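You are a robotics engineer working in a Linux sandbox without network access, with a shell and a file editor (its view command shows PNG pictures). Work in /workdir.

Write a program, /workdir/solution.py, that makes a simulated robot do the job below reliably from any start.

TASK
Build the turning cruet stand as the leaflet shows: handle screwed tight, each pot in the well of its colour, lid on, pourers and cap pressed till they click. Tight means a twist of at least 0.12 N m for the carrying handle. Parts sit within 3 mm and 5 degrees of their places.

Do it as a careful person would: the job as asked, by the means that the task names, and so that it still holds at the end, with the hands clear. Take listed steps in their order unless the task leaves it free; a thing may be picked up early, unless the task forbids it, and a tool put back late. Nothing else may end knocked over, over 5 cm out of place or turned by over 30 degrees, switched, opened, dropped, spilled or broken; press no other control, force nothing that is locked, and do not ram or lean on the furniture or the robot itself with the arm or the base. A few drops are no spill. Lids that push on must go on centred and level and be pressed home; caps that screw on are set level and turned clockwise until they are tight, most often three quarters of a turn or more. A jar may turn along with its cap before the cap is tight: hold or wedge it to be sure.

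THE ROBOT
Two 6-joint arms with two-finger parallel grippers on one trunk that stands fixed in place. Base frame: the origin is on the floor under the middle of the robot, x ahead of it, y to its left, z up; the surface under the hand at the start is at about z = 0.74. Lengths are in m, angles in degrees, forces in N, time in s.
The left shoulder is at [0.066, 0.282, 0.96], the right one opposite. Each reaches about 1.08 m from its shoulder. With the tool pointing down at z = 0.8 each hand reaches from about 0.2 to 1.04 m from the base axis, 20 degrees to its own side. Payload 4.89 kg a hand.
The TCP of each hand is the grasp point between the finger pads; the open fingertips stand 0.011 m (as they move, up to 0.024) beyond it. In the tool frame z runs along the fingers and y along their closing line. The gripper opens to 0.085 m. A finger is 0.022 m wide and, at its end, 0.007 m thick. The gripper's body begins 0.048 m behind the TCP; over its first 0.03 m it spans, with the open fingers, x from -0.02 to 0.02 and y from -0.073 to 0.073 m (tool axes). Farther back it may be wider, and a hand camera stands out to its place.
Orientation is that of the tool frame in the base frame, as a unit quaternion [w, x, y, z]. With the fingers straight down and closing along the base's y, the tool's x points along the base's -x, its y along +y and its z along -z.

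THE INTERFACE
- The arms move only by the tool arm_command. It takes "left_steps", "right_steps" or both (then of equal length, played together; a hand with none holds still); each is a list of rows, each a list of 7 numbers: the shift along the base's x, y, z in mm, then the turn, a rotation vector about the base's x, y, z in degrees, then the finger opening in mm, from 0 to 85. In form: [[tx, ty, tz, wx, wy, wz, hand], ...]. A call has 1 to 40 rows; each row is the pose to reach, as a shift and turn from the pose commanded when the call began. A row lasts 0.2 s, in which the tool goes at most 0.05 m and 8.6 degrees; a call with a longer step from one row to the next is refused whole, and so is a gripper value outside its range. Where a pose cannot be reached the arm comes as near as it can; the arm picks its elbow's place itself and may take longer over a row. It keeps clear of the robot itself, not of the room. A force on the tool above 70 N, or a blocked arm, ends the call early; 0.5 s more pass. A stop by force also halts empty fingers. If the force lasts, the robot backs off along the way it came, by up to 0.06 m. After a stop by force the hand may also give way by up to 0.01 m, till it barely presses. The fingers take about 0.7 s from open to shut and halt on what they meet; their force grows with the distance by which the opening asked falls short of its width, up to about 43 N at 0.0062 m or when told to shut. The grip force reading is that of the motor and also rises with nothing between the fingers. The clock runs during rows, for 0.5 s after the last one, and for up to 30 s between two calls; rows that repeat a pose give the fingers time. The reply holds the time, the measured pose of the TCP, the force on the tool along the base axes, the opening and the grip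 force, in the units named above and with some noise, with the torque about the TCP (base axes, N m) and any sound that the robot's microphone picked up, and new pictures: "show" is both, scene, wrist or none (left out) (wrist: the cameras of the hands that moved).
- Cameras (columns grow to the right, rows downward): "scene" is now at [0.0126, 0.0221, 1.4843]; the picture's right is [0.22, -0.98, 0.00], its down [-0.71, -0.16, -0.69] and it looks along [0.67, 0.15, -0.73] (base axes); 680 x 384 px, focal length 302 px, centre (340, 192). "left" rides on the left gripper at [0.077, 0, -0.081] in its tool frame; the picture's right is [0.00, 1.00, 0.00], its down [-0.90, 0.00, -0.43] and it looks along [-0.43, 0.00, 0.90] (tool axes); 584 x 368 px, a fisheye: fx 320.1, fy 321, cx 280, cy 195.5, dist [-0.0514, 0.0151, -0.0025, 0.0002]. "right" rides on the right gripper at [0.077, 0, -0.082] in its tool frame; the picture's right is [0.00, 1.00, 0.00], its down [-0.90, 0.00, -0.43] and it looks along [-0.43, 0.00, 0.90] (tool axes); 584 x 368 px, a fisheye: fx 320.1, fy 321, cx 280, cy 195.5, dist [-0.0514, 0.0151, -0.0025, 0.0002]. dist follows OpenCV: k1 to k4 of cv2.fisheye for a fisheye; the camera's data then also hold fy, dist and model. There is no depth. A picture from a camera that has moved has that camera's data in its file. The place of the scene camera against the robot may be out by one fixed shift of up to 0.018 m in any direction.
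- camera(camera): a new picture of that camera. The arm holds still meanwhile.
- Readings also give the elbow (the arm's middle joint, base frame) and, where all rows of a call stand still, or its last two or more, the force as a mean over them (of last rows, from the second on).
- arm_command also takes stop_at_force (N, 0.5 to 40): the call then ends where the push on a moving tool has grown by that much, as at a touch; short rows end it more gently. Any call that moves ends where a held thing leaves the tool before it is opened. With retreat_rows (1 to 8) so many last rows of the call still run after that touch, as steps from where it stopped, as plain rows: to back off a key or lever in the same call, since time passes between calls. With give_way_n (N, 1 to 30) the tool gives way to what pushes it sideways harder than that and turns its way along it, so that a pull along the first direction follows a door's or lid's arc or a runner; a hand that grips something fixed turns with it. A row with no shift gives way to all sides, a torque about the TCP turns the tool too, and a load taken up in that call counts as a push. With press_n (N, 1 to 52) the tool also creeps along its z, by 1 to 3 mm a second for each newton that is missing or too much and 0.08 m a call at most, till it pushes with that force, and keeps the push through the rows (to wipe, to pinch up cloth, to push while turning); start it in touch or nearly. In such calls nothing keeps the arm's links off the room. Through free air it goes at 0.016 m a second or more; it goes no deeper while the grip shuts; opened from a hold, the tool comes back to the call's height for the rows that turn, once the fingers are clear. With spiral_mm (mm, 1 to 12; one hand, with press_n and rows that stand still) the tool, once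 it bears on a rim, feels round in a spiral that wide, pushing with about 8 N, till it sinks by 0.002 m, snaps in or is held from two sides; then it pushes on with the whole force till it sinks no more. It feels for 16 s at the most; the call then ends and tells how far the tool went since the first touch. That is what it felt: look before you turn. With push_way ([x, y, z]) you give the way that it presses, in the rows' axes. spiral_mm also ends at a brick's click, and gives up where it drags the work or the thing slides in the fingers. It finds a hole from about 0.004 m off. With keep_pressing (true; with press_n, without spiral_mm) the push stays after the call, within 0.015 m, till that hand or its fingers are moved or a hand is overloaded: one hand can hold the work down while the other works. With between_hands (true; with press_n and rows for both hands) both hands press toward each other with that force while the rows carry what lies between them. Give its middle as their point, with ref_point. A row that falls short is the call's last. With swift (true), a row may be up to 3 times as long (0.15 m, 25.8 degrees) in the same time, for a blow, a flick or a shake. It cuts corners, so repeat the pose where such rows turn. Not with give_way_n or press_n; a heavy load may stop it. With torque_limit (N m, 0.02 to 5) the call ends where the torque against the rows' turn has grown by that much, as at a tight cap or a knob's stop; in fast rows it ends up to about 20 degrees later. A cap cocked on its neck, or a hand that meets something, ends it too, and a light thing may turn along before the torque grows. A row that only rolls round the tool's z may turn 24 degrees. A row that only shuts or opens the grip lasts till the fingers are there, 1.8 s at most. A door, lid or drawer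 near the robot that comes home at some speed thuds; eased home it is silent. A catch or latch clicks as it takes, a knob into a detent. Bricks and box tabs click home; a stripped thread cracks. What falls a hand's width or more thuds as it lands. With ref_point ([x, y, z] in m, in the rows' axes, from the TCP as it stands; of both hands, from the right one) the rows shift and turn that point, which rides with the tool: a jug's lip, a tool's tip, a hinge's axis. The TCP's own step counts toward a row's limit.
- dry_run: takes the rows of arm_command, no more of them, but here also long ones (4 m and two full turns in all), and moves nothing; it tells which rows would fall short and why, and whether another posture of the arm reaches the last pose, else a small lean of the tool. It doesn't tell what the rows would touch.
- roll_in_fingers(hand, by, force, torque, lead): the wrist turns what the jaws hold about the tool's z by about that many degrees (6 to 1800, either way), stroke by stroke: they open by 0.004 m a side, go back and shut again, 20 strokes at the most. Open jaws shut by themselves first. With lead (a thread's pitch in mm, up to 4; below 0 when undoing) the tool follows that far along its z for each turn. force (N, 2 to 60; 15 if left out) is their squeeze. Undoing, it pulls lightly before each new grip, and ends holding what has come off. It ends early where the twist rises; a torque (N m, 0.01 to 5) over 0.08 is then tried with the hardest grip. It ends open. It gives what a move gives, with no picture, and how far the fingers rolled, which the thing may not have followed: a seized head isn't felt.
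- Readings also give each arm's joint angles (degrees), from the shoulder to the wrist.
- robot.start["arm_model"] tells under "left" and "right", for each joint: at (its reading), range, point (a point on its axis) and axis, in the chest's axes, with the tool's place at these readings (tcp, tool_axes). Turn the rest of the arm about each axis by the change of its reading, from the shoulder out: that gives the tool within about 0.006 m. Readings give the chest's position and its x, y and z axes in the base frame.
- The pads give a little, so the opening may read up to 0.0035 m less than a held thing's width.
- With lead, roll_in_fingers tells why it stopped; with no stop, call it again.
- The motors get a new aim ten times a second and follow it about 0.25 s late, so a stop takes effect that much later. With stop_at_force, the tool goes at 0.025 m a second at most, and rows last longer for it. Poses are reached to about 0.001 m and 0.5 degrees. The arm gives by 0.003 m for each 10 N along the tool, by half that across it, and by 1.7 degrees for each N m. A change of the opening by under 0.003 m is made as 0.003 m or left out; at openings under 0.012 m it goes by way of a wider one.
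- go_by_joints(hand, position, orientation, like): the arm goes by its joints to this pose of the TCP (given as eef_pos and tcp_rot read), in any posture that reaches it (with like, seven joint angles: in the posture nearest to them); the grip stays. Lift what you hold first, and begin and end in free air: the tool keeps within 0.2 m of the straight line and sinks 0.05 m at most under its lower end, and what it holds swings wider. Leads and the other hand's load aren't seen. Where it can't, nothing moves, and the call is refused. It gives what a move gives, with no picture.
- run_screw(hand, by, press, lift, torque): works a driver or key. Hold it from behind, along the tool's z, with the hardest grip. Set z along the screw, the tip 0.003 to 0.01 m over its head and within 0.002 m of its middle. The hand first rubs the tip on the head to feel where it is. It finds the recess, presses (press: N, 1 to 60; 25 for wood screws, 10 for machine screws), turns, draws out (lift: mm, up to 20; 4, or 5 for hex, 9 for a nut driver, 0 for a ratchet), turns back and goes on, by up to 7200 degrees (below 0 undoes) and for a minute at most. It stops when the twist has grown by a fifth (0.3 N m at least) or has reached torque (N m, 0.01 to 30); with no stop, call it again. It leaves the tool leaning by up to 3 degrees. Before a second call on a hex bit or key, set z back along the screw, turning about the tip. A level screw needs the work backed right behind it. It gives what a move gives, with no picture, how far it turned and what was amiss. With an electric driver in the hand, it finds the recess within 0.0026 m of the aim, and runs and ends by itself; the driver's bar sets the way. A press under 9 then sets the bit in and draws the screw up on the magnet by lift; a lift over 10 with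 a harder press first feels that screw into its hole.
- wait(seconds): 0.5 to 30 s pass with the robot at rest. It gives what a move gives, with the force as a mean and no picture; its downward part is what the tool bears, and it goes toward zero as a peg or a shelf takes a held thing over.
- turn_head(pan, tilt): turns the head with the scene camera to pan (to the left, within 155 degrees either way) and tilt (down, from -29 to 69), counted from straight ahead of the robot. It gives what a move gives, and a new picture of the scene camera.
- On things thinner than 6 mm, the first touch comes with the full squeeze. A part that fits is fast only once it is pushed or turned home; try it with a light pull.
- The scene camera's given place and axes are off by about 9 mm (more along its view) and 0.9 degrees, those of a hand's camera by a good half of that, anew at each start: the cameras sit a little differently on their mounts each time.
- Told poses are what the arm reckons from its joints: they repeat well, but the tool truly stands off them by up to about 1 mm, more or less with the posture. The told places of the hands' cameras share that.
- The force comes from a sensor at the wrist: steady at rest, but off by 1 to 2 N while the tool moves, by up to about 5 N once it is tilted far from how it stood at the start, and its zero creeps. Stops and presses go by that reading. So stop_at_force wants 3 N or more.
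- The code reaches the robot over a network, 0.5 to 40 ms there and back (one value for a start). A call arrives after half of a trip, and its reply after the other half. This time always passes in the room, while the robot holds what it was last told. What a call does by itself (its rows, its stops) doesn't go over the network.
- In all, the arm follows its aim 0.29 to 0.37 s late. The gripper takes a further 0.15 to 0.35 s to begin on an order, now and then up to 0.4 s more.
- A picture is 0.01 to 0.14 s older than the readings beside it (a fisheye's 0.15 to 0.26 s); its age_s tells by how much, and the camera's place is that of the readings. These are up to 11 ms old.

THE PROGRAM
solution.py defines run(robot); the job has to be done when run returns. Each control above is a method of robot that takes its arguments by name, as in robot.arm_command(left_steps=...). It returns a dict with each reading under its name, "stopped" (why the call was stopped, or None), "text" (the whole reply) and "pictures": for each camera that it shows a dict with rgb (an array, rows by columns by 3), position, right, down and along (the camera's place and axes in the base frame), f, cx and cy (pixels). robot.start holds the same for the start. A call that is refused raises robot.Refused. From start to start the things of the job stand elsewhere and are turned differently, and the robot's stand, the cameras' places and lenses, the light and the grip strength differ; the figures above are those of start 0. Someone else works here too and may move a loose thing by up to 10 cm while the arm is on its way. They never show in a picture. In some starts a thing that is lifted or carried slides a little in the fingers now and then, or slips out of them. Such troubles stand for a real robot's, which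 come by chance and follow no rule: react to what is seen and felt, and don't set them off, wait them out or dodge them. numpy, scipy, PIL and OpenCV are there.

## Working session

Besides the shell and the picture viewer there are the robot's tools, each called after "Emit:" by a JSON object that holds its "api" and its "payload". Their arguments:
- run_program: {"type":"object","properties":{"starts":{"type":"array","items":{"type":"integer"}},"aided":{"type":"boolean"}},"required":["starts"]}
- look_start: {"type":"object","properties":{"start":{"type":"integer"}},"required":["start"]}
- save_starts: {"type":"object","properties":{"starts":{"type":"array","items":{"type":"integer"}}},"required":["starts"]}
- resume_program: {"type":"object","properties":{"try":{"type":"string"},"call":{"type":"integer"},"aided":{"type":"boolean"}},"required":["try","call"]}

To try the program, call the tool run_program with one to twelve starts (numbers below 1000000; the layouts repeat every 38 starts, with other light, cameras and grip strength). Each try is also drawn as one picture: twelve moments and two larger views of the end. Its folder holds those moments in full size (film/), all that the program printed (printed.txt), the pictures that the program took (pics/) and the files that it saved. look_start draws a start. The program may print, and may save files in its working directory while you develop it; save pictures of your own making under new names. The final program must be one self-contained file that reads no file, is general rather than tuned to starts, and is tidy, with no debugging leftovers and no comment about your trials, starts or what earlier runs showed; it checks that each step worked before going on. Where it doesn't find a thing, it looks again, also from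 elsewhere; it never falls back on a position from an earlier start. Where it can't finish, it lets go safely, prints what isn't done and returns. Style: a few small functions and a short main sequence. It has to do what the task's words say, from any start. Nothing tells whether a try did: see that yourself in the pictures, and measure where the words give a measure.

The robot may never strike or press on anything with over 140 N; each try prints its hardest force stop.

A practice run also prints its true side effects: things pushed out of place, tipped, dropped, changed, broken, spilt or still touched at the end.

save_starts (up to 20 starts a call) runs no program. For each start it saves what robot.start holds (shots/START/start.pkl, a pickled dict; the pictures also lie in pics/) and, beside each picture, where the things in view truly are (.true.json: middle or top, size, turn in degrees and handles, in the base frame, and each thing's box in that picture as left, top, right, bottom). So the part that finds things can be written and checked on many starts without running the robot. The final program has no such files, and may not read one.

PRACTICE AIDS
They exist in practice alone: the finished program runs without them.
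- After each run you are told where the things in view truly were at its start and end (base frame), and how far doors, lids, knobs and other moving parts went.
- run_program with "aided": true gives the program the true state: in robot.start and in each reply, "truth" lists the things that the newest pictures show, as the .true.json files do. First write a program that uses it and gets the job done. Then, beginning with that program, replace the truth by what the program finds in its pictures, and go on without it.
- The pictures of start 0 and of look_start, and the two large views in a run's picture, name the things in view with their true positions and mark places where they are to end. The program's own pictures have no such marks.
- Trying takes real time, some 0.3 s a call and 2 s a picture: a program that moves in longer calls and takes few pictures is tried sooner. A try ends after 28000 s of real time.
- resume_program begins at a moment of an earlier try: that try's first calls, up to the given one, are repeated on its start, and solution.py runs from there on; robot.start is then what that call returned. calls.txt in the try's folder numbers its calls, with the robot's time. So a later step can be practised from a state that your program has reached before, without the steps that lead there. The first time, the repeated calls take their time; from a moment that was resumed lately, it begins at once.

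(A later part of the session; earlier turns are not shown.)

Emit:
{"api": "run_program", "payload": {"starts": [1026,1020,1021,1008,1013,1027,1028,1029,1032,1034,1036,1038]}}

```text
start 1026: the program ran to its end; ended at 859 s after 342 calls; force stops 0; side effects: none; picture: runs/024_start1026/film.png
truly, at the start (base frame, m): iron foot middle [0.729, 0.167, 0.793], turned 88.0 degrees; bearing ring middle [0.585, 0.251, 0.757], turned 156.0 degrees; bamboo turntable middle [0.662, 0.481, 0.772], turned -180.0 degrees; soy sauce cruet middle [0.795, -0.115, 0.791], turned 27.0 degrees; vinegar cruet middle [0.863, -0.018, 0.762], turned 88.0 degrees; chilli pot middle [0.709, -0.131, 0.773], turned 21.0 degrees; chilli pot lid middle [0.664, 0.015, 0.767], turned 171.0 degrees; toothpick holder middle [0.63, -0.128, 0.781], turned -3.0 degrees; carrying handle middle [0.484, 0.417, 0.765], turned -10.0 degrees; steel pourer middle [0.584, 0.173, 0.764], turned -35.0 degrees; steel pourer middle [0.564, -0.056, 0.764], turned 6.0 degrees; toothpick cap middle [0.566, 0.111, 0.761], turned -17.0 degrees; yellow t-shirt middle [0.616, -0.262, 0.752], its own corners (two of the hem, then the upper outer ends) [[0.491, -0.191, 0.742], [0.504, -0.188, 0.752], [0.592, -0.272, 0.756], [0.597, -0.288, 0.745]], the middle of its top edge [0.518, -0.333, 0.749], 25% lying open; blue board middle [0.628, 0.205, 0.753], turned -90.0 degrees; cruet stand leaflet middle [0.918, 0.54, 0.873], turned -90.0 degrees
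truly, at the end (base frame, m): iron foot middle [0.729, 0.166, 0.793], turned 88.0 degrees; bamboo turntable middle [0.728, 0.166, 0.802], turned 141.0 degrees; soy sauce cruet middle [0.783, 0.172, 0.828], turned -85.0 degrees; vinegar cruet middle [0.722, 0.222, 0.828], turned -53.0 degrees; chilli pot middle [0.672, 0.161, 0.81], turned 58.0 degrees; chilli pot lid middle [0.672, 0.161, 0.839], turned -164.0 degrees; toothpick holder middle [0.734, 0.111, 0.818], turned 127.0 degrees; carrying handle middle [0.729, 0.166, 0.864], turned -169.0 degrees; steel pourer middle [0.783, 0.172, 0.876], turned -111.0 degrees; steel pourer middle [0.722, 0.222, 0.876], turned -139.0 degrees; toothpick cap middle [0.734, 0.111, 0.849], turned 137.0 degrees
The cruet stand is built.

start 1020: the program ran to its end; ended at 993 s after 394 calls; force stops 0; side effects: none; picture: runs/024_start1020/film.png
truly, at the start (base frame, m): iron foot middle [0.749, 0.046, 0.793], turned 176.0 degrees; bearing ring middle [0.708, -0.084, 0.757], turned 68.0 degrees; bamboo turntable middle [0.805, 0.293, 0.772], turned -90.0 degrees; soy sauce cruet middle [0.717, -0.307, 0.791], turned 18.0 degrees; vinegar cruet middle [0.902, -0.047, 0.791], turned 97.0 degrees; chilli pot middle [0.87, -0.223, 0.773], turned -179.0 degrees; chilli pot lid middle [0.808, -0.291, 0.767], turned 21.0 degrees; toothpick holder middle [0.854, -0.165, 0.781], turned 173.0 degrees; carrying handle middle [0.651, 0.308, 0.765], turned 178.0 degrees; steel pourer middle [0.781, -0.076, 0.764], turned -83.0 degrees; steel pourer middle [0.866, -0.345, 0.752], turned -4.0 degrees; toothpick cap middle [0.728, -0.152, 0.761], turned -92.0 degrees; blue board middle [0.745, 0.038,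 0.753], turned -90.0 degrees; yellow t-shirt middle [0.716, -0.461, 0.752], its own corners (two of the hem, then the upper outer ends) [[0.591, -0.39, 0.742], [0.604, -0.387, 0.752], [0.692, -0.472, 0.756], [0.697, -0.488, 0.745]], the middle of its top edge [0.619, -0.533, 0.749], 25% lying open
truly, at the end (base frame, m): iron foot middle [0.749, 0.046, 0.793], turned 176.0 degrees; bamboo turntable middle [0.749, 0.046, 0.802], turned -107.0 degrees; soy sauce cruet middle [0.722, 0.094, 0.828], turned -8.0 degrees; vinegar cruet middle [0.699, 0.02, 0.828], turned 141.0 degrees; chilli pot middle [0.775, -0.004, 0.81], turned 4.0 degrees; chilli pot lid middle [0.775, -0.005, 0.839], turned -176.0 degrees; toothpick holder middle [0.799, 0.072, 0.818], turned 147.0 degrees; carrying handle middle [0.749, 0.046, 0.864], turned 135.0 degrees; steel pourer middle [0.699, 0.02, 0.876], turned -99.0 degrees; steel pourer middle [0.722, 0.094, 0.876], turned -149.0 degrees; toothpick cap middle [0.799, 0.072, 0.849], turned 119.0 degrees
The cruet stand is built.

start 1021: the program ran to its end; ended at 794 s after 308 calls; force stops 0; side effects: none; picture: runs/024_start1021/film.png
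truly, at the start (base frame, m): iron foot middle [0.661, -0.006, 0.793], turned -173.0 degrees; bearing ring middle [0.511, -0.053, 0.757], turned -16.0 degrees; bamboo turntable middle [0.677, 0.312, 0.772], turned 179.0 degrees; soy sauce cruet middle [0.675, -0.345, 0.791], turned -115.0 degrees; vinegar cruet middle [0.485, -0.143, 0.791], turned -129.0 degrees; chilli pot middle [0.599, -0.331, 0.773], turned -140.0 degrees; chilli pot lid middle [0.536, 0.036, 0.767], turned -15.0 degrees; toothpick holder middle [0.619, -0.13, 0.781], turned -16.0 degrees; carrying handle middle [0.557, 0.272, 0.765], turned -53.0 degrees; steel pourer middle [0.6, -0.182, 0.764], turned -40.0 degrees; steel pourer middle [0.794, -0.024, 0.764], turned 178.0 degrees; toothpick cap middle [0.572, -0.236, 0.761], turned -106.0 degrees; yellow t-shirt middle [0.616, -0.462, 0.752], its own corners (two of the hem, then the upper outer ends) [[0.491, -0.391, 0.742], [0.504, -0.388, 0.752], [0.592, -0.472, 0.756], [0.597, -0.488, 0.745]], the middle of its top edge [0.518, -0.533, 0.749], 25% lying open; blue board middle [0.636, 0.024, 0.753], turned -90.0 degrees
truly, at the end (base frame, m): iron foot middle [0.661, -0.006, 0.793], turned -173.0 degrees; bamboo turntable middle [0.661, -0.005, 0.802], turned 140.0 degrees; soy sauce cruet middle [0.717, -0.001, 0.828], turned 72.0 degrees; vinegar cruet middle [0.656, 0.05, 0.828], turned 139.0 degrees; chilli pot middle [0.606, -0.01, 0.81], turned -124.0 degrees; chilli pot lid middle [0.606, -0.009, 0.839], turned -33.0 degrees; toothpick holder middle [0.665, -0.061, 0.818], turned 49.0 degrees; carrying handle middle [0.661, -0.006, 0.864], turned 131.0 degrees; steel pourer middle [0.656, 0.05, 0.876], turned 87.0 degrees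; steel pourer middle [0.717, -0.001, 0.876], turned 90.0 degrees; toothpick cap middle [0.665, -0.061, 0.849], turned 44.0 degrees; yellow t-shirt middle [0.616, -0.462, 0.752], its own corners (two of the hem, then the upper outer ends) [[0.491, -0.391, 0.742], [0.504, -0.388, 0.752], [0.592, -0.472, 0.756], [0.597, -0.488, 0.745]], the middle of its top edge [0.518, -0.533, 0.749], 25% lying open
The cruet stand is built.

start 1008: the program ran to its end; ended at 871 s after 347 calls; force stops 0; side effects: none; picture: runs/024_start1008/film.png
truly, at the start (base frame, m): iron foot middle [0.729, 0.063, 0.793], turned -102.0 degrees; bearing ring middle [0.59, 0.148, 0.757], turned -90.0 degrees; bamboo turntable middle [0.74, 0.307, 0.772], turned -180.0 degrees; soy sauce cruet middle [0.608, -0.098, 0.791], turned -35.0 degrees; vinegar cruet middle [0.93, -0.055, 0.762], turned -89.0 degrees; chilli pot middle [0.782, -0.072, 0.773], turned 10.0 degrees; chilli pot lid middle [0.627, -0.218, 0.767], turned 97.0 degrees; toothpick holder middle [0.483, -0.103, 0.756], turned -84.0 degrees; carrying handle middle [0.553, 0.27, 0.765], turned -176.0 degrees; steel pourer middle [0.844, -0.151, 0.764], turned 57.0 degrees; steel pourer middle [0.688, -0.241, 0.764], turned -19.0 degrees; toothpick cap middle [0.582, 0.068, 0.761], turned 81.0 degrees; yellow t-shirt middle [0.666, -0.412, 0.752], its own corners (two of the hem, then the upper outer ends) [[0.541, -0.341, 0.742], [0.554, -0.338, 0.752], [0.642, -0.422, 0.756], [0.647, -0.438, 0.745]], the middle of its top edge [0.568, -0.483, 0.749], 25% lying open; blue board middle [0.695, 0.088, 0.753], turned -90.0 degrees
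truly, at the end (base frame, m): iron foot middle [0.729, 0.063, 0.793], turned -102.0 degrees; bamboo turntable middle [0.729, 0.063, 0.802], turned 167.0 degrees; soy sauce cruet middle [0.776, 0.092, 0.828], turned -150.0 degrees; vinegar cruet middle [0.7, 0.11, 0.828], turned 129.0 degrees; chilli pot middle [0.681, 0.033, 0.81], turned 74.0 degrees; chilli pot lid middle [0.682, 0.034, 0.839], turned 118.0 degrees; toothpick holder middle [0.759, 0.015, 0.818], turned -172.0 degrees; carrying handle middle [0.729, 0.063, 0.864], turned 125.0 degrees; steel pourer middle [0.7, 0.11, 0.876], turned 96.0 degrees; steel pourer middle [0.776, 0.092, 0.876], turned -2.0 degrees; toothpick cap middle [0.759, 0.015, 0.849], turned 170.0 degrees; yellow t-shirt middle [0.666, -0.412, 0.752], its own corners (two of the hem, then the upper outer ends) [[0.541, -0.341, 0.742], [0.554, -0.338, 0.752], [0.642, -0.422, 0.756], [0.647, -0.438, 0.745]], the middle of its top edge [0.568, -0.483, 0.749], 25% lying open
The cruet stand is built.

start 1013: the program ran to its end; ended at 854 s after 338 calls; force stops 0; side effects: none; picture: runs/024_start1013/film.png
truly, at the start (base frame, m): iron foot middle [0.725, 0.138, 0.793], turned -90.0 degrees; bearing ring middle [0.667, -0.068, 0.757], turned 102.0 degrees; bamboo turntable middle [0.71, 0.482, 0.772], turned 90.0 degrees; soy sauce cruet middle [0.775, -0.012, 0.791], turned -120.0 degrees; vinegar cruet middle [0.925, -0.092, 0.762], turned 92.0 degrees; chilli pot middle [0.642, -0.186, 0.773], turned -143.0 degrees; chilli pot lid middle [0.743, -0.198, 0.767], turned 144.0 degrees; toothpick holder middle [0.853, 0.164, 0.781], turned -37.0 degrees; carrying handle middle [0.569, 0.3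, 0.765], turned 101.0 degrees; steel pourer middle [0.847, 0.082, 0.764], turned -75.0 degrees; steel pourer middle [0.803, -0.116, 0.764], turned -13.0 degrees; toothpick cap middle [0.511, -0.015, 0.756], turned -66.0 degrees; yellow t-shirt middle [0.666, -0.361, 0.752], its own corners (two of the hem, then the upper outer ends) [[0.541, -0.29, 0.742], [0.554, -0.287, 0.752], [0.642, -0.372, 0.756], [0.647, -0.388, 0.745]], the middle of its top edge [0.568, -0.433, 0.749], 25% lying open; blue board middle [0.695, 0.138, 0.753], turned -90.0 degrees
truly, at the end (base frame, m): iron foot middle [0.725, 0.138, 0.793], turned -90.0 degrees; bamboo turntable middle [0.725, 0.139, 0.802], turned 59.0 degrees; soy sauce cruet middle [0.738, 0.084, 0.828], turned 10.0 degrees; vinegar cruet middle [0.779, 0.152, 0.828], turned -9.0 degrees; chilli pot middle [0.712, 0.193, 0.81], turned 178.0 degrees; chilli pot lid middle [0.712, 0.193, 0.839], turned 98.0 degrees; toothpick holder middle [0.67, 0.125, 0.818], turned -5.0 degrees; carrying handle middle [0.725, 0.138, 0.864], turned 168.0 degrees; steel pourer middle [0.738, 0.084, 0.876], turned 74.0 degrees; steel pourer middle [0.779, 0.152, 0.876], turned 62.0 degrees; toothpick cap middle [0.67, 0.125, 0.849], turned 128.0 degrees; yellow t-shirt middle [0.666, -0.361, 0.752], its own corners (two of the hem, then the upper outer ends) [[0.541, -0.29, 0.742], [0.554, -0.287, 0.752], [0.642, -0.372, 0.756], [0.647, -0.388, 0.745]], the middle of its top edge [0.568, -0.433, 0.749], 25% lying open
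The cruet stand is built.

start 1027: the program ran to its end; ended at 885 s after 348 calls; force stops 0; side effects: none; picture: runs/024_start1027/film.png
truly, at the start (base frame, m): iron foot middle [0.621, 0.235, 0.793], turned -61.0 degrees; bearing ring middle [0.565, 0.051, 0.757], turned 66.0 degrees; bamboo turntable middle [0.727, 0.569, 0.772], turned -94.0 degrees; soy sauce cruet middle [0.773, 0.07, 0.791], turned 175.0 degrees; vinegar cruet middle [0.925, -0.03, 0.762], turned -86.0 degrees; chilli pot middle [0.606, -0.089, 0.773], turned -131.0 degrees; chilli pot lid middle [0.728, 0.001, 0.767], turned -180.0 degrees; toothpick holder middle [0.903, 0.073, 0.756], turned -91.0 degrees; carrying handle middle [0.594, 0.486, 0.765], turned -69.0 degrees; steel pourer middle [0.731, -0.064, 0.764], turned -148.0 degrees; steel pourer middle [0.683, -0.104, 0.764], turned 13.0 degrees; toothpick cap middle [0.83, 0.167, 0.761], turned -81.0 degrees; yellow t-shirt middle [0.666, -0.262, 0.752], its own corners (two of the hem, then the upper outer ends) [[0.541, -0.191, 0.742], [0.554, -0.188, 0.752], [0.642, -0.272, 0.756], [0.647, -0.288, 0.745]], the middle of its top edge [0.568, -0.333, 0.749], 25% lying open; blue board middle [0.685, 0.234, 0.753], turned -90.0 degrees
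truly, at the end (base frame, m): iron foot middle [0.621, 0.235, 0.793], turned -61.0 degrees; bamboo turntable middle [0.621, 0.235, 0.802], turned -126.0 degrees; soy sauce cruet middle [0.613, 0.289, 0.828], turned 118.0 degrees; vinegar cruet middle [0.566, 0.226, 0.828], turned -112.0 degrees; chilli pot middle [0.629, 0.18, 0.81], turned -2.0 degrees; chilli pot lid middle [0.628, 0.179, 0.839], turned -60.0 degrees; toothpick holder middle [0.677, 0.242, 0.818], turned 156.0 degrees; carrying handle middle [0.621, 0.235, 0.864], turned 163.0 degrees; steel pourer middle [0.613, 0.289, 0.876], turned 96.0 degrees; steel pourer middle [0.566, 0.226, 0.876], turned -67.0 degrees; toothpick cap middle [0.677, 0.242, 0.849], turned 127.0 degrees
While at the vinegar: the vinegar did not stay where it was put.
The cruet stand is built.

start 1028: the program ran to its end; ended at 1548 s after 628 calls; force stops 0; side effects: none; picture: runs/024_start1028/film.png
truly, at the start (base frame, m): iron foot middle [0.774, 0.119, 0.793], turned -90.0 degrees; bearing ring middle [0.565, -0.027, 0.754], turned -112.0 degrees; bamboo turntable middle [0.786, 0.442, 0.772], turned 118.0 degrees; soy sauce cruet middle [0.768, -0.137, 0.791], turned -30.0 degrees; vinegar cruet middle [0.689, -0.223, 0.791], turned 22.0 degrees; chilli pot middle [0.661, -0.136, 0.773], turned 28.0 degrees; chilli pot lid middle [0.927, -0.02, 0.761], turned 146.0 degrees; toothpick holder middle [0.894, 0.156, 0.781], turned 11.0 degrees; carrying handle middle [0.61, 0.252, 0.765], turned 139.0 degrees; steel pourer middle [0.886, -0.172, 0.765], turned -65.0 degrees; steel pourer middle [0.889, 0.075, 0.765], turned 133.0 degrees; toothpick cap middle [0.653, 0.166, 0.761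], turned 73.0 degrees; blue board middle [0.744, 0.12, 0.753], turned -90.0 degrees; yellow t-shirt middle [0.716, -0.362, 0.752], its own corners (two of the hem, then the upper outer ends) [[0.591, -0.291, 0.742], [0.604, -0.288, 0.752], [0.692, -0.372, 0.756], [0.697, -0.388, 0.745]], the middle of its top edge [0.618, -0.433, 0.749], 25% lying open; cruet stand leaflet middle [1.019, 0.438, 0.873], turned -90.0 degrees
truly, at the end (base frame, m): iron foot middle [0.773, 0.121, 0.793], turned -90.0 degrees; bamboo turntable middle [0.772, 0.122, 0.802], turned 91.0 degrees; soy sauce cruet middle [0.812, 0.084, 0.828], turned 143.0 degrees; vinegar cruet middle [0.811, 0.161, 0.828], turned -70.0 degrees; chilli pot middle [0.733, 0.16, 0.81], turned 15.0 degrees; chilli pot lid middle [0.929, -0.019, 0.761], turned 144.0 degrees; toothpick holder middle [0.733, 0.081, 0.819], turned 60.0 degrees; carrying handle middle [0.773, 0.121, 0.864], turned -124.0 degrees; steel pourer middle [0.812, 0.084, 0.876], turned -37.0 degrees; steel pourer middle [0.811, 0.161, 0.876], turned 157.0 degrees; toothpick cap middle [0.605, 0.379, 0.761], turned 79.0 degrees
While at the pourer 2: the pourer 2 is no longer where it was.
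While at the pourer 2: the left arm was stopped: stopped in row 4 (left hand): the held thing left the tool; the commanded pose is now the measured one.
While at the pourer 2: the left arm was stopped: stopped in row 5 (left hand): the held thing left the tool; the commanded pose is now the measured one.
While at the pourer 2: the left arm was stopped: stopped in row 5 (left hand): the held thing left the tool; the commanded pose is now the measured one.
While at the pourer 2: the left arm was stopped: stopped in row 5 (left hand): the held thing left the tool; the commanded pose is now the measured one.
While at the pourer 2: the left arm was stopped: stopped in row 5 (left hand): the held thing left the tool; the commanded pose is now the measured one.
While at the pourer 2: the left arm was stopped: stopped in row 5 (left hand): the held thing left the tool; the commanded pose is now the measured one.
While at the pourer 2: the pourer 2 is not home.
While at the pourer 2: the left arm was stopped: stopped in row 5 (left hand): the held thing left the tool; the commanded pose is now the measured one.
While at the pourer 2: the pourer 2 is not home.
While at the pourer 2: the left arm was stopped: stopped in row 5 (left hand): the held thing left the tool; the commanded pose is now the measured one.
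Not done: pourer 2, lid, cap

start 1029: the program ran to its end; ended at 1186 s after 441 calls; force stops 0; side effects: none; picture: runs/024_start1029/film.png
truly, at the start (base frame, m): iron foot middle [0.726, 0.284, 0.793], turned -2.0 degrees; bearing ring middle [0.572, 0.299, 0.757], turned -91.0 degrees; bamboo turntable middle [0.747, 0.576, 0.772], turned -174.0 degrees; soy sauce cruet middle [0.685, -0.063, 0.791], turned 18.0 degrees; vinegar cruet middle [0.91, -0.059, 0.762], turned -92.0 degrees; chilli pot middle [0.803, 0.132, 0.773], turned 176.0 degrees; chilli pot lid middle [0.572, 0.22, 0.767], turned -150.0 degrees; toothpick holder middle [0.712, 0.121, 0.781], turned -25.0 degrees; carrying handle middle [0.579, 0.46, 0.765], turned -166.0 degrees; steel pourer middle [0.667, 0.038, 0.764], turned 5.0 degrees; steel pourer middle [0.862, -0.13, 0.752], turned 56.0 degrees; toothpick cap middle [0.905, 0.212, 0.749], turned 142.0 degrees; yellow t-shirt middle [0.666, -0.262, 0.752], its own corners (two of the hem, then the upper outer ends) [[0.541, -0.191, 0.742], [0.554, -0.188, 0.752], [0.642, -0.272, 0.756], [0.647, -0.288, 0.745]], the middle of its top edge [0.568, -0.333, 0.749], 25% lying open; blue board middle [0.675, 0.236, 0.753], turned -91.0 degrees; cruet stand leaflet middle [0.969, 0.538, 0.873], turned -90.0 degrees
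truly, at the end (base frame, m): iron foot middle [0.726, 0.284, 0.793], turned -2.0 degrees; bamboo turntable middle [0.725, 0.284, 0.802], turned 161.0 degrees; soy sauce cruet middle [0.776, 0.307, 0.828], turned -101.0 degrees; vinegar cruet middle [0.701, 0.333, 0.828], turned -167.0 degrees; chilli pot middle [0.676, 0.26, 0.81], turned -150.0 degrees; chilli pot lid middle [0.676, 0.26, 0.839], turned -106.0 degrees; toothpick holder middle [0.75, 0.233, 0.818], turned 109.0 degrees; carrying handle middle [0.726, 0.284, 0.864], turned 167.0 degrees; steel pourer middle [0.776, 0.307, 0.876], turned 65.0 degrees; steel pourer middle [0.701, 0.333, 0.876], turned 175.0 degrees; toothpick cap middle [0.75, 0.233, 0.849], turned 31.0 degrees
While at the ring: the fingers did not shut on the ring as they should.
While at the pourer 2: a part has slipped.
The cruet stand is built.

start 1032: the program ran to its end; ended at 983 s after 389 calls; force stops 0; side effects: none; picture: runs/024_start1032/film.png
truly, at the start (base frame, m): iron foot middle [0.775, 0.038, 0.793], turned -90.0 degrees; bearing ring middle [0.913, -0.076, 0.757], turned -98.0 degrees; bamboo turntable middle [0.71, 0.339, 0.772], turned -157.0 degrees; soy sauce cruet middle [0.588, -0.125, 0.791], turned 0.0 degrees; vinegar cruet middle [0.902, 0.004, 0.791], turned -111.0 degrees; chilli pot middle [0.904, -0.282, 0.773], turned -11.0 degrees; chilli pot lid middle [0.735, -0.199, 0.767], turned -141.0 degrees; toothpick holder middle [0.647, -0.182, 0.781], turned 12.0 degrees; carrying handle middle [0.655, 0.178, 0.794], turned -90.0 degrees; steel pourer middle [0.664, -0.002, 0.764], turned 170.0 degrees; steel pourer middle [0.913, -0.14, 0.764], turned -124.0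 degrees; toothpick cap middle [0.827, -0.199, 0.761], turned 120.0 degrees; yellow t-shirt middle [0.716, -0.462, 0.752], its own corners (two of the hem, then the upper outer ends) [[0.591, -0.391, 0.742], [0.604, -0.388, 0.752], [0.692, -0.472, 0.756], [0.697, -0.488, 0.745]], the middle of its top edge [0.618, -0.533, 0.749], 25% lying open; blue board middle [0.745, 0.038, 0.753], turned -90.0 degrees
truly, at the end (base frame, m): iron foot middle [0.775, 0.038, 0.793], turned -90.0 degrees; bamboo turntable middle [0.775, 0.038, 0.802], turned 179.0 degrees; soy sauce cruet middle [0.816, 0.077, 0.828], turned -99.0 degrees; vinegar cruet middle [0.737, 0.078, 0.828], turned -138.0 degrees; chilli pot middle [0.734, -0.001, 0.81], turned 81.0 degrees; chilli pot lid middle [0.734, -0.001, 0.839], turned -55.0 degrees; toothpick holder middle [0.814, -0.003, 0.818], turned -173.0 degrees; carrying handle middle [0.775, 0.038, 0.864], turned -88.0 degrees; steel pourer middle [0.815, 0.077, 0.876], turned 88.0 degrees; steel pourer middle [0.737, 0.078, 0.876], turned 144.0 degrees; toothpick cap middle [0.814, -0.003, 0.849], turned -76.0 degrees
While at the pourer 2: a part has slipped.
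The cruet stand is built.

start 1034: the program ran to its end; ended at 801 s after 325 calls; force stops 0; side effects: none; picture: runs/024_start1034/film.png
truly, at the start (base frame, m): iron foot middle [0.65, 0.089, 0.793], turned -89.0 degrees; bearing ring middle [0.53, 0.084, 0.757], turned 5.0 degrees; bamboo turntable middle [0.646, 0.399, 0.772], turned -166.0 degrees; soy sauce cruet middle [0.742, -0.274, 0.791], turned 92.0 degrees; vinegar cruet middle [0.778, 0.01, 0.791], turned 165.0 degrees; chilli pot middle [0.81, -0.141, 0.768], turned -15.0 degrees; chilli pot lid middle [0.718, -0.167, 0.767], turned 38.0 degrees; toothpick holder middle [0.842, 0.163, 0.756], turned 95.0 degrees; carrying handle middle [0.45, 0.253, 0.761], turned 177.0 degrees; steel pourer middle [0.496, -0.079, 0.764], turned 27.0 degrees; steel pourer middle [0.631, -0.162, 0.764], turned -44.0 degrees; toothpick cap middle [0.466, 0.185, 0.761], turned 33.0 degrees; yellow t-shirt middle [0.616, -0.412, 0.752], its own corners (two of the hem, then the upper outer ends) [[0.491, -0.341, 0.742], [0.504, -0.338, 0.752], [0.592, -0.422, 0.756], [0.597, -0.438, 0.745]], the middle of its top edge [0.518, -0.483, 0.749], 25% lying open; blue board middle [0.62, 0.089, 0.753], turned -89.0 degrees
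truly, at the end (base frame, m): iron foot middle [0.65, 0.089, 0.793], turned -89.0 degrees; bamboo turntable middle [0.65, 0.09, 0.802], turned 167.0 degrees; soy sauce cruet middle [0.696, 0.12, 0.828], turned -83.0 degrees; vinegar cruet middle [0.62, 0.136, 0.828], turned 126.0 degrees; chilli pot middle [0.602, 0.06, 0.81], turned 62.0 degrees; chilli pot lid middle [0.602, 0.061, 0.839], turned 57.0 degrees; toothpick holder middle [0.679, 0.042, 0.818], turned -166.0 degrees; carrying handle middle [0.65, 0.089, 0.864], turned 146.0 degrees; steel pourer middle [0.696, 0.12, 0.876], turned -30.0 degrees; steel pourer middle [0.62, 0.136, 0.876], turned -150.0 degrees; toothpick cap middle [0.679, 0.042, 0.849], turned 167.0 degrees; yellow t-shirt middle [0.616, -0.412, 0.752], its own corners (two of the hem, then the upper outer ends) [[0.491, -0.341, 0.742], [0.504, -0.338, 0.752], [0.592, -0.422, 0.756], [0.597, -0.438, 0.745]], the middle of its top edge [0.518, -0.483, 0.749], 25% lying open
The cruet stand is built.

start 1036: the program ran to its end; ended at 1102 s after 440 calls; force stops 0; side effects: none; picture: runs/024_start1036/film.png
truly, at the start (base frame, m): iron foot middle [0.725, 0.088, 0.793], turned -90.0 degrees; bearing ring middle [0.518, -0.091, 0.754], turned -130.0 degrees; bamboo turntable middle [0.758, 0.328, 0.772], turned 101.0 degrees; soy sauce cruet middle [0.945, -0.276, 0.762], turned 70.0 degrees; vinegar cruet middle [0.771, -0.115, 0.791], turned 2.0 degrees; chilli pot middle [0.687, -0.054, 0.773], turned 70.0 degrees; chilli pot lid middle [0.745, -0.27, 0.767], turned -74.0 degrees; toothpick holder middle [0.535, 0.194, 0.781], turned 92.0 degrees; carrying handle middle [0.601, 0.332, 0.765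], turned -174.0 degrees; steel pourer middle [0.846, -0.164, 0.765], turned -178.0 degrees; steel pourer middle [0.749, -0.051, 0.765], turned 130.0 degrees; toothpick cap middle [0.915, -0.118, 0.749], turned -85.0 degrees; blue board middle [0.695, 0.088, 0.753], turned -90.0 degrees; yellow t-shirt middle [0.666, -0.411, 0.752], its own corners (two of the hem, then the upper outer ends) [[0.541, -0.34, 0.742], [0.554, -0.337, 0.752], [0.642, -0.422, 0.756], [0.647, -0.438, 0.745]], the middle of its top edge [0.569, -0.483, 0.749], 25% lying open
truly, at the end (base frame, m): iron foot middle [0.725, 0.088, 0.793], turned -90.0 degrees; bamboo turntable middle [0.725, 0.089, 0.802], turned 87.0 degrees; soy sauce cruet middle [0.763, 0.047, 0.828], turned -83.0 degrees; vinegar cruet middle [0.766, 0.126, 0.828], turned -99.0 degrees; chilli pot middle [0.688, 0.13, 0.81], turned 86.0 degrees; chilli pot lid middle [0.687, 0.13, 0.839], turned -75.0 degrees; toothpick holder middle [0.685, 0.051, 0.818], turned 147.0 degrees; carrying handle middle [0.725, 0.088, 0.864], turned -176.0 degrees; steel pourer middle [0.763, 0.047, 0.876], turned 21.0 degrees; steel pourer middle [0.766, 0.126, 0.876], turned 57.0 degrees; toothpick cap middle [0.685, 0.051, 0.849], turned -166.0 degrees; yellow t-shirt middle [0.666, -0.411, 0.752], its own corners (two of the hem, then the upper outer ends) [[0.541, -0.34, 0.742], [0.554, -0.337, 0.752], [0.642, -0.422, 0.756], [0.647, -0.438, 0.745]], the middle of its top edge [0.569, -0.483, 0.749], 25% lying open
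While at the soy: the soy did not stay where it was put.
While at the cap: the cap is no longer where it was.
While at the cap: the cap did not stay where it was put.
The cruet stand is built.

start 1038: the program ran to its end; ended at 1543 s after 634 calls; force stops 0; side effects: none; picture: runs/024_start1038/film.png
truly, at the start (base frame, m): iron foot middle [0.746, 0.09, 0.793], turned -30.0 degrees; bearing ring middle [0.535, 0.184, 0.757], turned 72.0 degrees; bamboo turntable middle [0.712, 0.331, 0.772], turned -25.0 degrees; soy sauce cruet middle [0.934, -0.075, 0.762], turned -89.0 degrees; vinegar cruet middle [0.932, -0.153, 0.762], turned 90.0 degrees; chilli pot middle [0.846, -0.304, 0.767], turned 11.0 degrees; chilli pot lid middle [0.665, -0.261, 0.767], turned -166.0 degrees; toothpick holder middle [0.574, -0.016, 0.781], turned 121.0 degrees; carrying handle middle [0.547, 0.3, 0.765], turned 30.0 degrees; steel pourer middle [0.789, -0.132, 0.764], turned -65.0 degrees; steel pourer middle [0.642, -0.087, 0.764], turned 61.0 degrees; toothpick cap middle [0.593, 0.062, 0.761], turned -70.0 degrees; blue board middle [0.695, 0.088, 0.753], turned -90.0 degrees; yellow t-shirt middle [0.666, -0.412, 0.752], its own corners (two of the hem, then the upper outer ends) [[0.541, -0.341, 0.742], [0.554, -0.338, 0.752], [0.642, -0.422, 0.756], [0.647, -0.438, 0.745]], the middle of its top edge [0.568, -0.483, 0.749], 25% lying open; cruet stand leaflet middle [0.969, 0.388, 0.873], turned -90.0 degrees
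truly, at the end (base frame, m): iron foot middle [0.747, 0.092, 0.793], turned -30.0 degrees; bamboo turntable middle [0.747, 0.093, 0.802], turned -36.0 degrees; soy sauce cruet middle [0.693, 0.084, 0.828], turned -109.0 degrees; vinegar cruet middle [0.756, 0.039, 0.828], turned 107.0 degrees; chilli pot middle [0.802, 0.101, 0.81], turned -179.0 degrees; chilli pot lid middle [0.665, -0.26, 0.767], turned -166.0 degrees; toothpick holder middle [0.738, 0.147, 0.819], turned 67.0 degrees; carrying handle middle [0.747, 0.092, 0.864], turned -44.0 degrees; steel pourer middle [0.756, 0.039, 0.876], turned -37.0 degrees; steel pourer middle [0.647, -0.078, 0.765], turned 67.0 degrees; toothpick cap middle [0.593, 0.063, 0.761], turned -70.0 degrees; yellow t-shirt middle [0.666, -0.412, 0.752], its own corners (two of the hem, then the upper outer ends) [[0.541, -0.341, 0.742], [0.554, -0.338, 0.752], [0.642, -0.422, 0.756], [0.647, -0.438, 0.745]], the middle of its top edge [0.568, -0.483, 0.749], 25% lying open
While at the pourer: the left arm was stopped: stopped in row 4 (left hand): the held thing left the tool; the commanded pose is now the measured one.
While at the pourer: the pourer is not home.
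While at the pourer: the left arm was stopped: stopped in row 5 (left hand): the held thing left the tool; the commanded pose is now the measured one.
While at the pourer: the left arm was stopped: stopped in row 5 (left hand): the held thing left the tool; the commanded pose is now the measured one.
While at the pourer: the pourer is not home.
While at the pourer: the pourer is not home.
While at the pourer: the left arm was stopped: stopped in row 5 (left hand): the held thing left the tool; the commanded pose is now the measured one.
While at the pourer: the pourer is not home.
While at the pourer: the left arm was stopped: stopped in row 5 (left hand): the held thing left the tool; the commanded pose is now the measured one.
While at the pourer: the left arm was stopped: stopped in row 4 (left hand): the held thing left the tool; the commanded pose is now the measured one.
Not done: pourer, pourer 2, lid, cap
```

```bash
cd /workdir && ls && ls src dev && wc -l src/*.py solution.py && ls runs | tail -15
```

```text
dev
pics
runs
shots
solution.py
src
start0
tab.py
tab2.py
dev:
arm0.py
bench2.py
bench3.py
bench4.py
cal.pkl
cal1.py
cal2.py
col1.py
det.sh
det1.py
det2.py
det3.py
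det4.py
det5.py
dets.sh
digest.py
ed.py
fits.py
geom1.py
hand1.py
kin.py
lay.py
lg.py
lib0.py
logwrap.py
m1.py
m2.py
m3.py
m4.py
m5.py
m6.py
mk.sh
mkresume.py
mont.py
mount0.pkl
plan1.py
plan2.py
plans.sh
replay.py
s1.py
s2.py
s3.py
scn.py
shapeopt.py
shapeopt2.py
tidy_v1.py
trace.py
vis.py

src:
a_geo.py
b_shape.py
c_models.py
d_view.py
e_arm.py
f_find.py
g_plan.py
h_work.py
    71 src/a_geo.py
   117 src/b_shape.py
    80 src/c_models.py
   215 src/d_view.py
   173 src/e_arm.py
   298 src/f_find.py
   209 src/g_plan.py
   323 src/h_work.py
  1486 solution.py
  2972 total
021_start201
022_start185
023_start184
024_start1008
024_start1013
024_start1020
024_start1021
024_start1026
024_start1027
024_start1028
024_start1029
024_start1032
024_start1034
024_start1036
024_start1038
```

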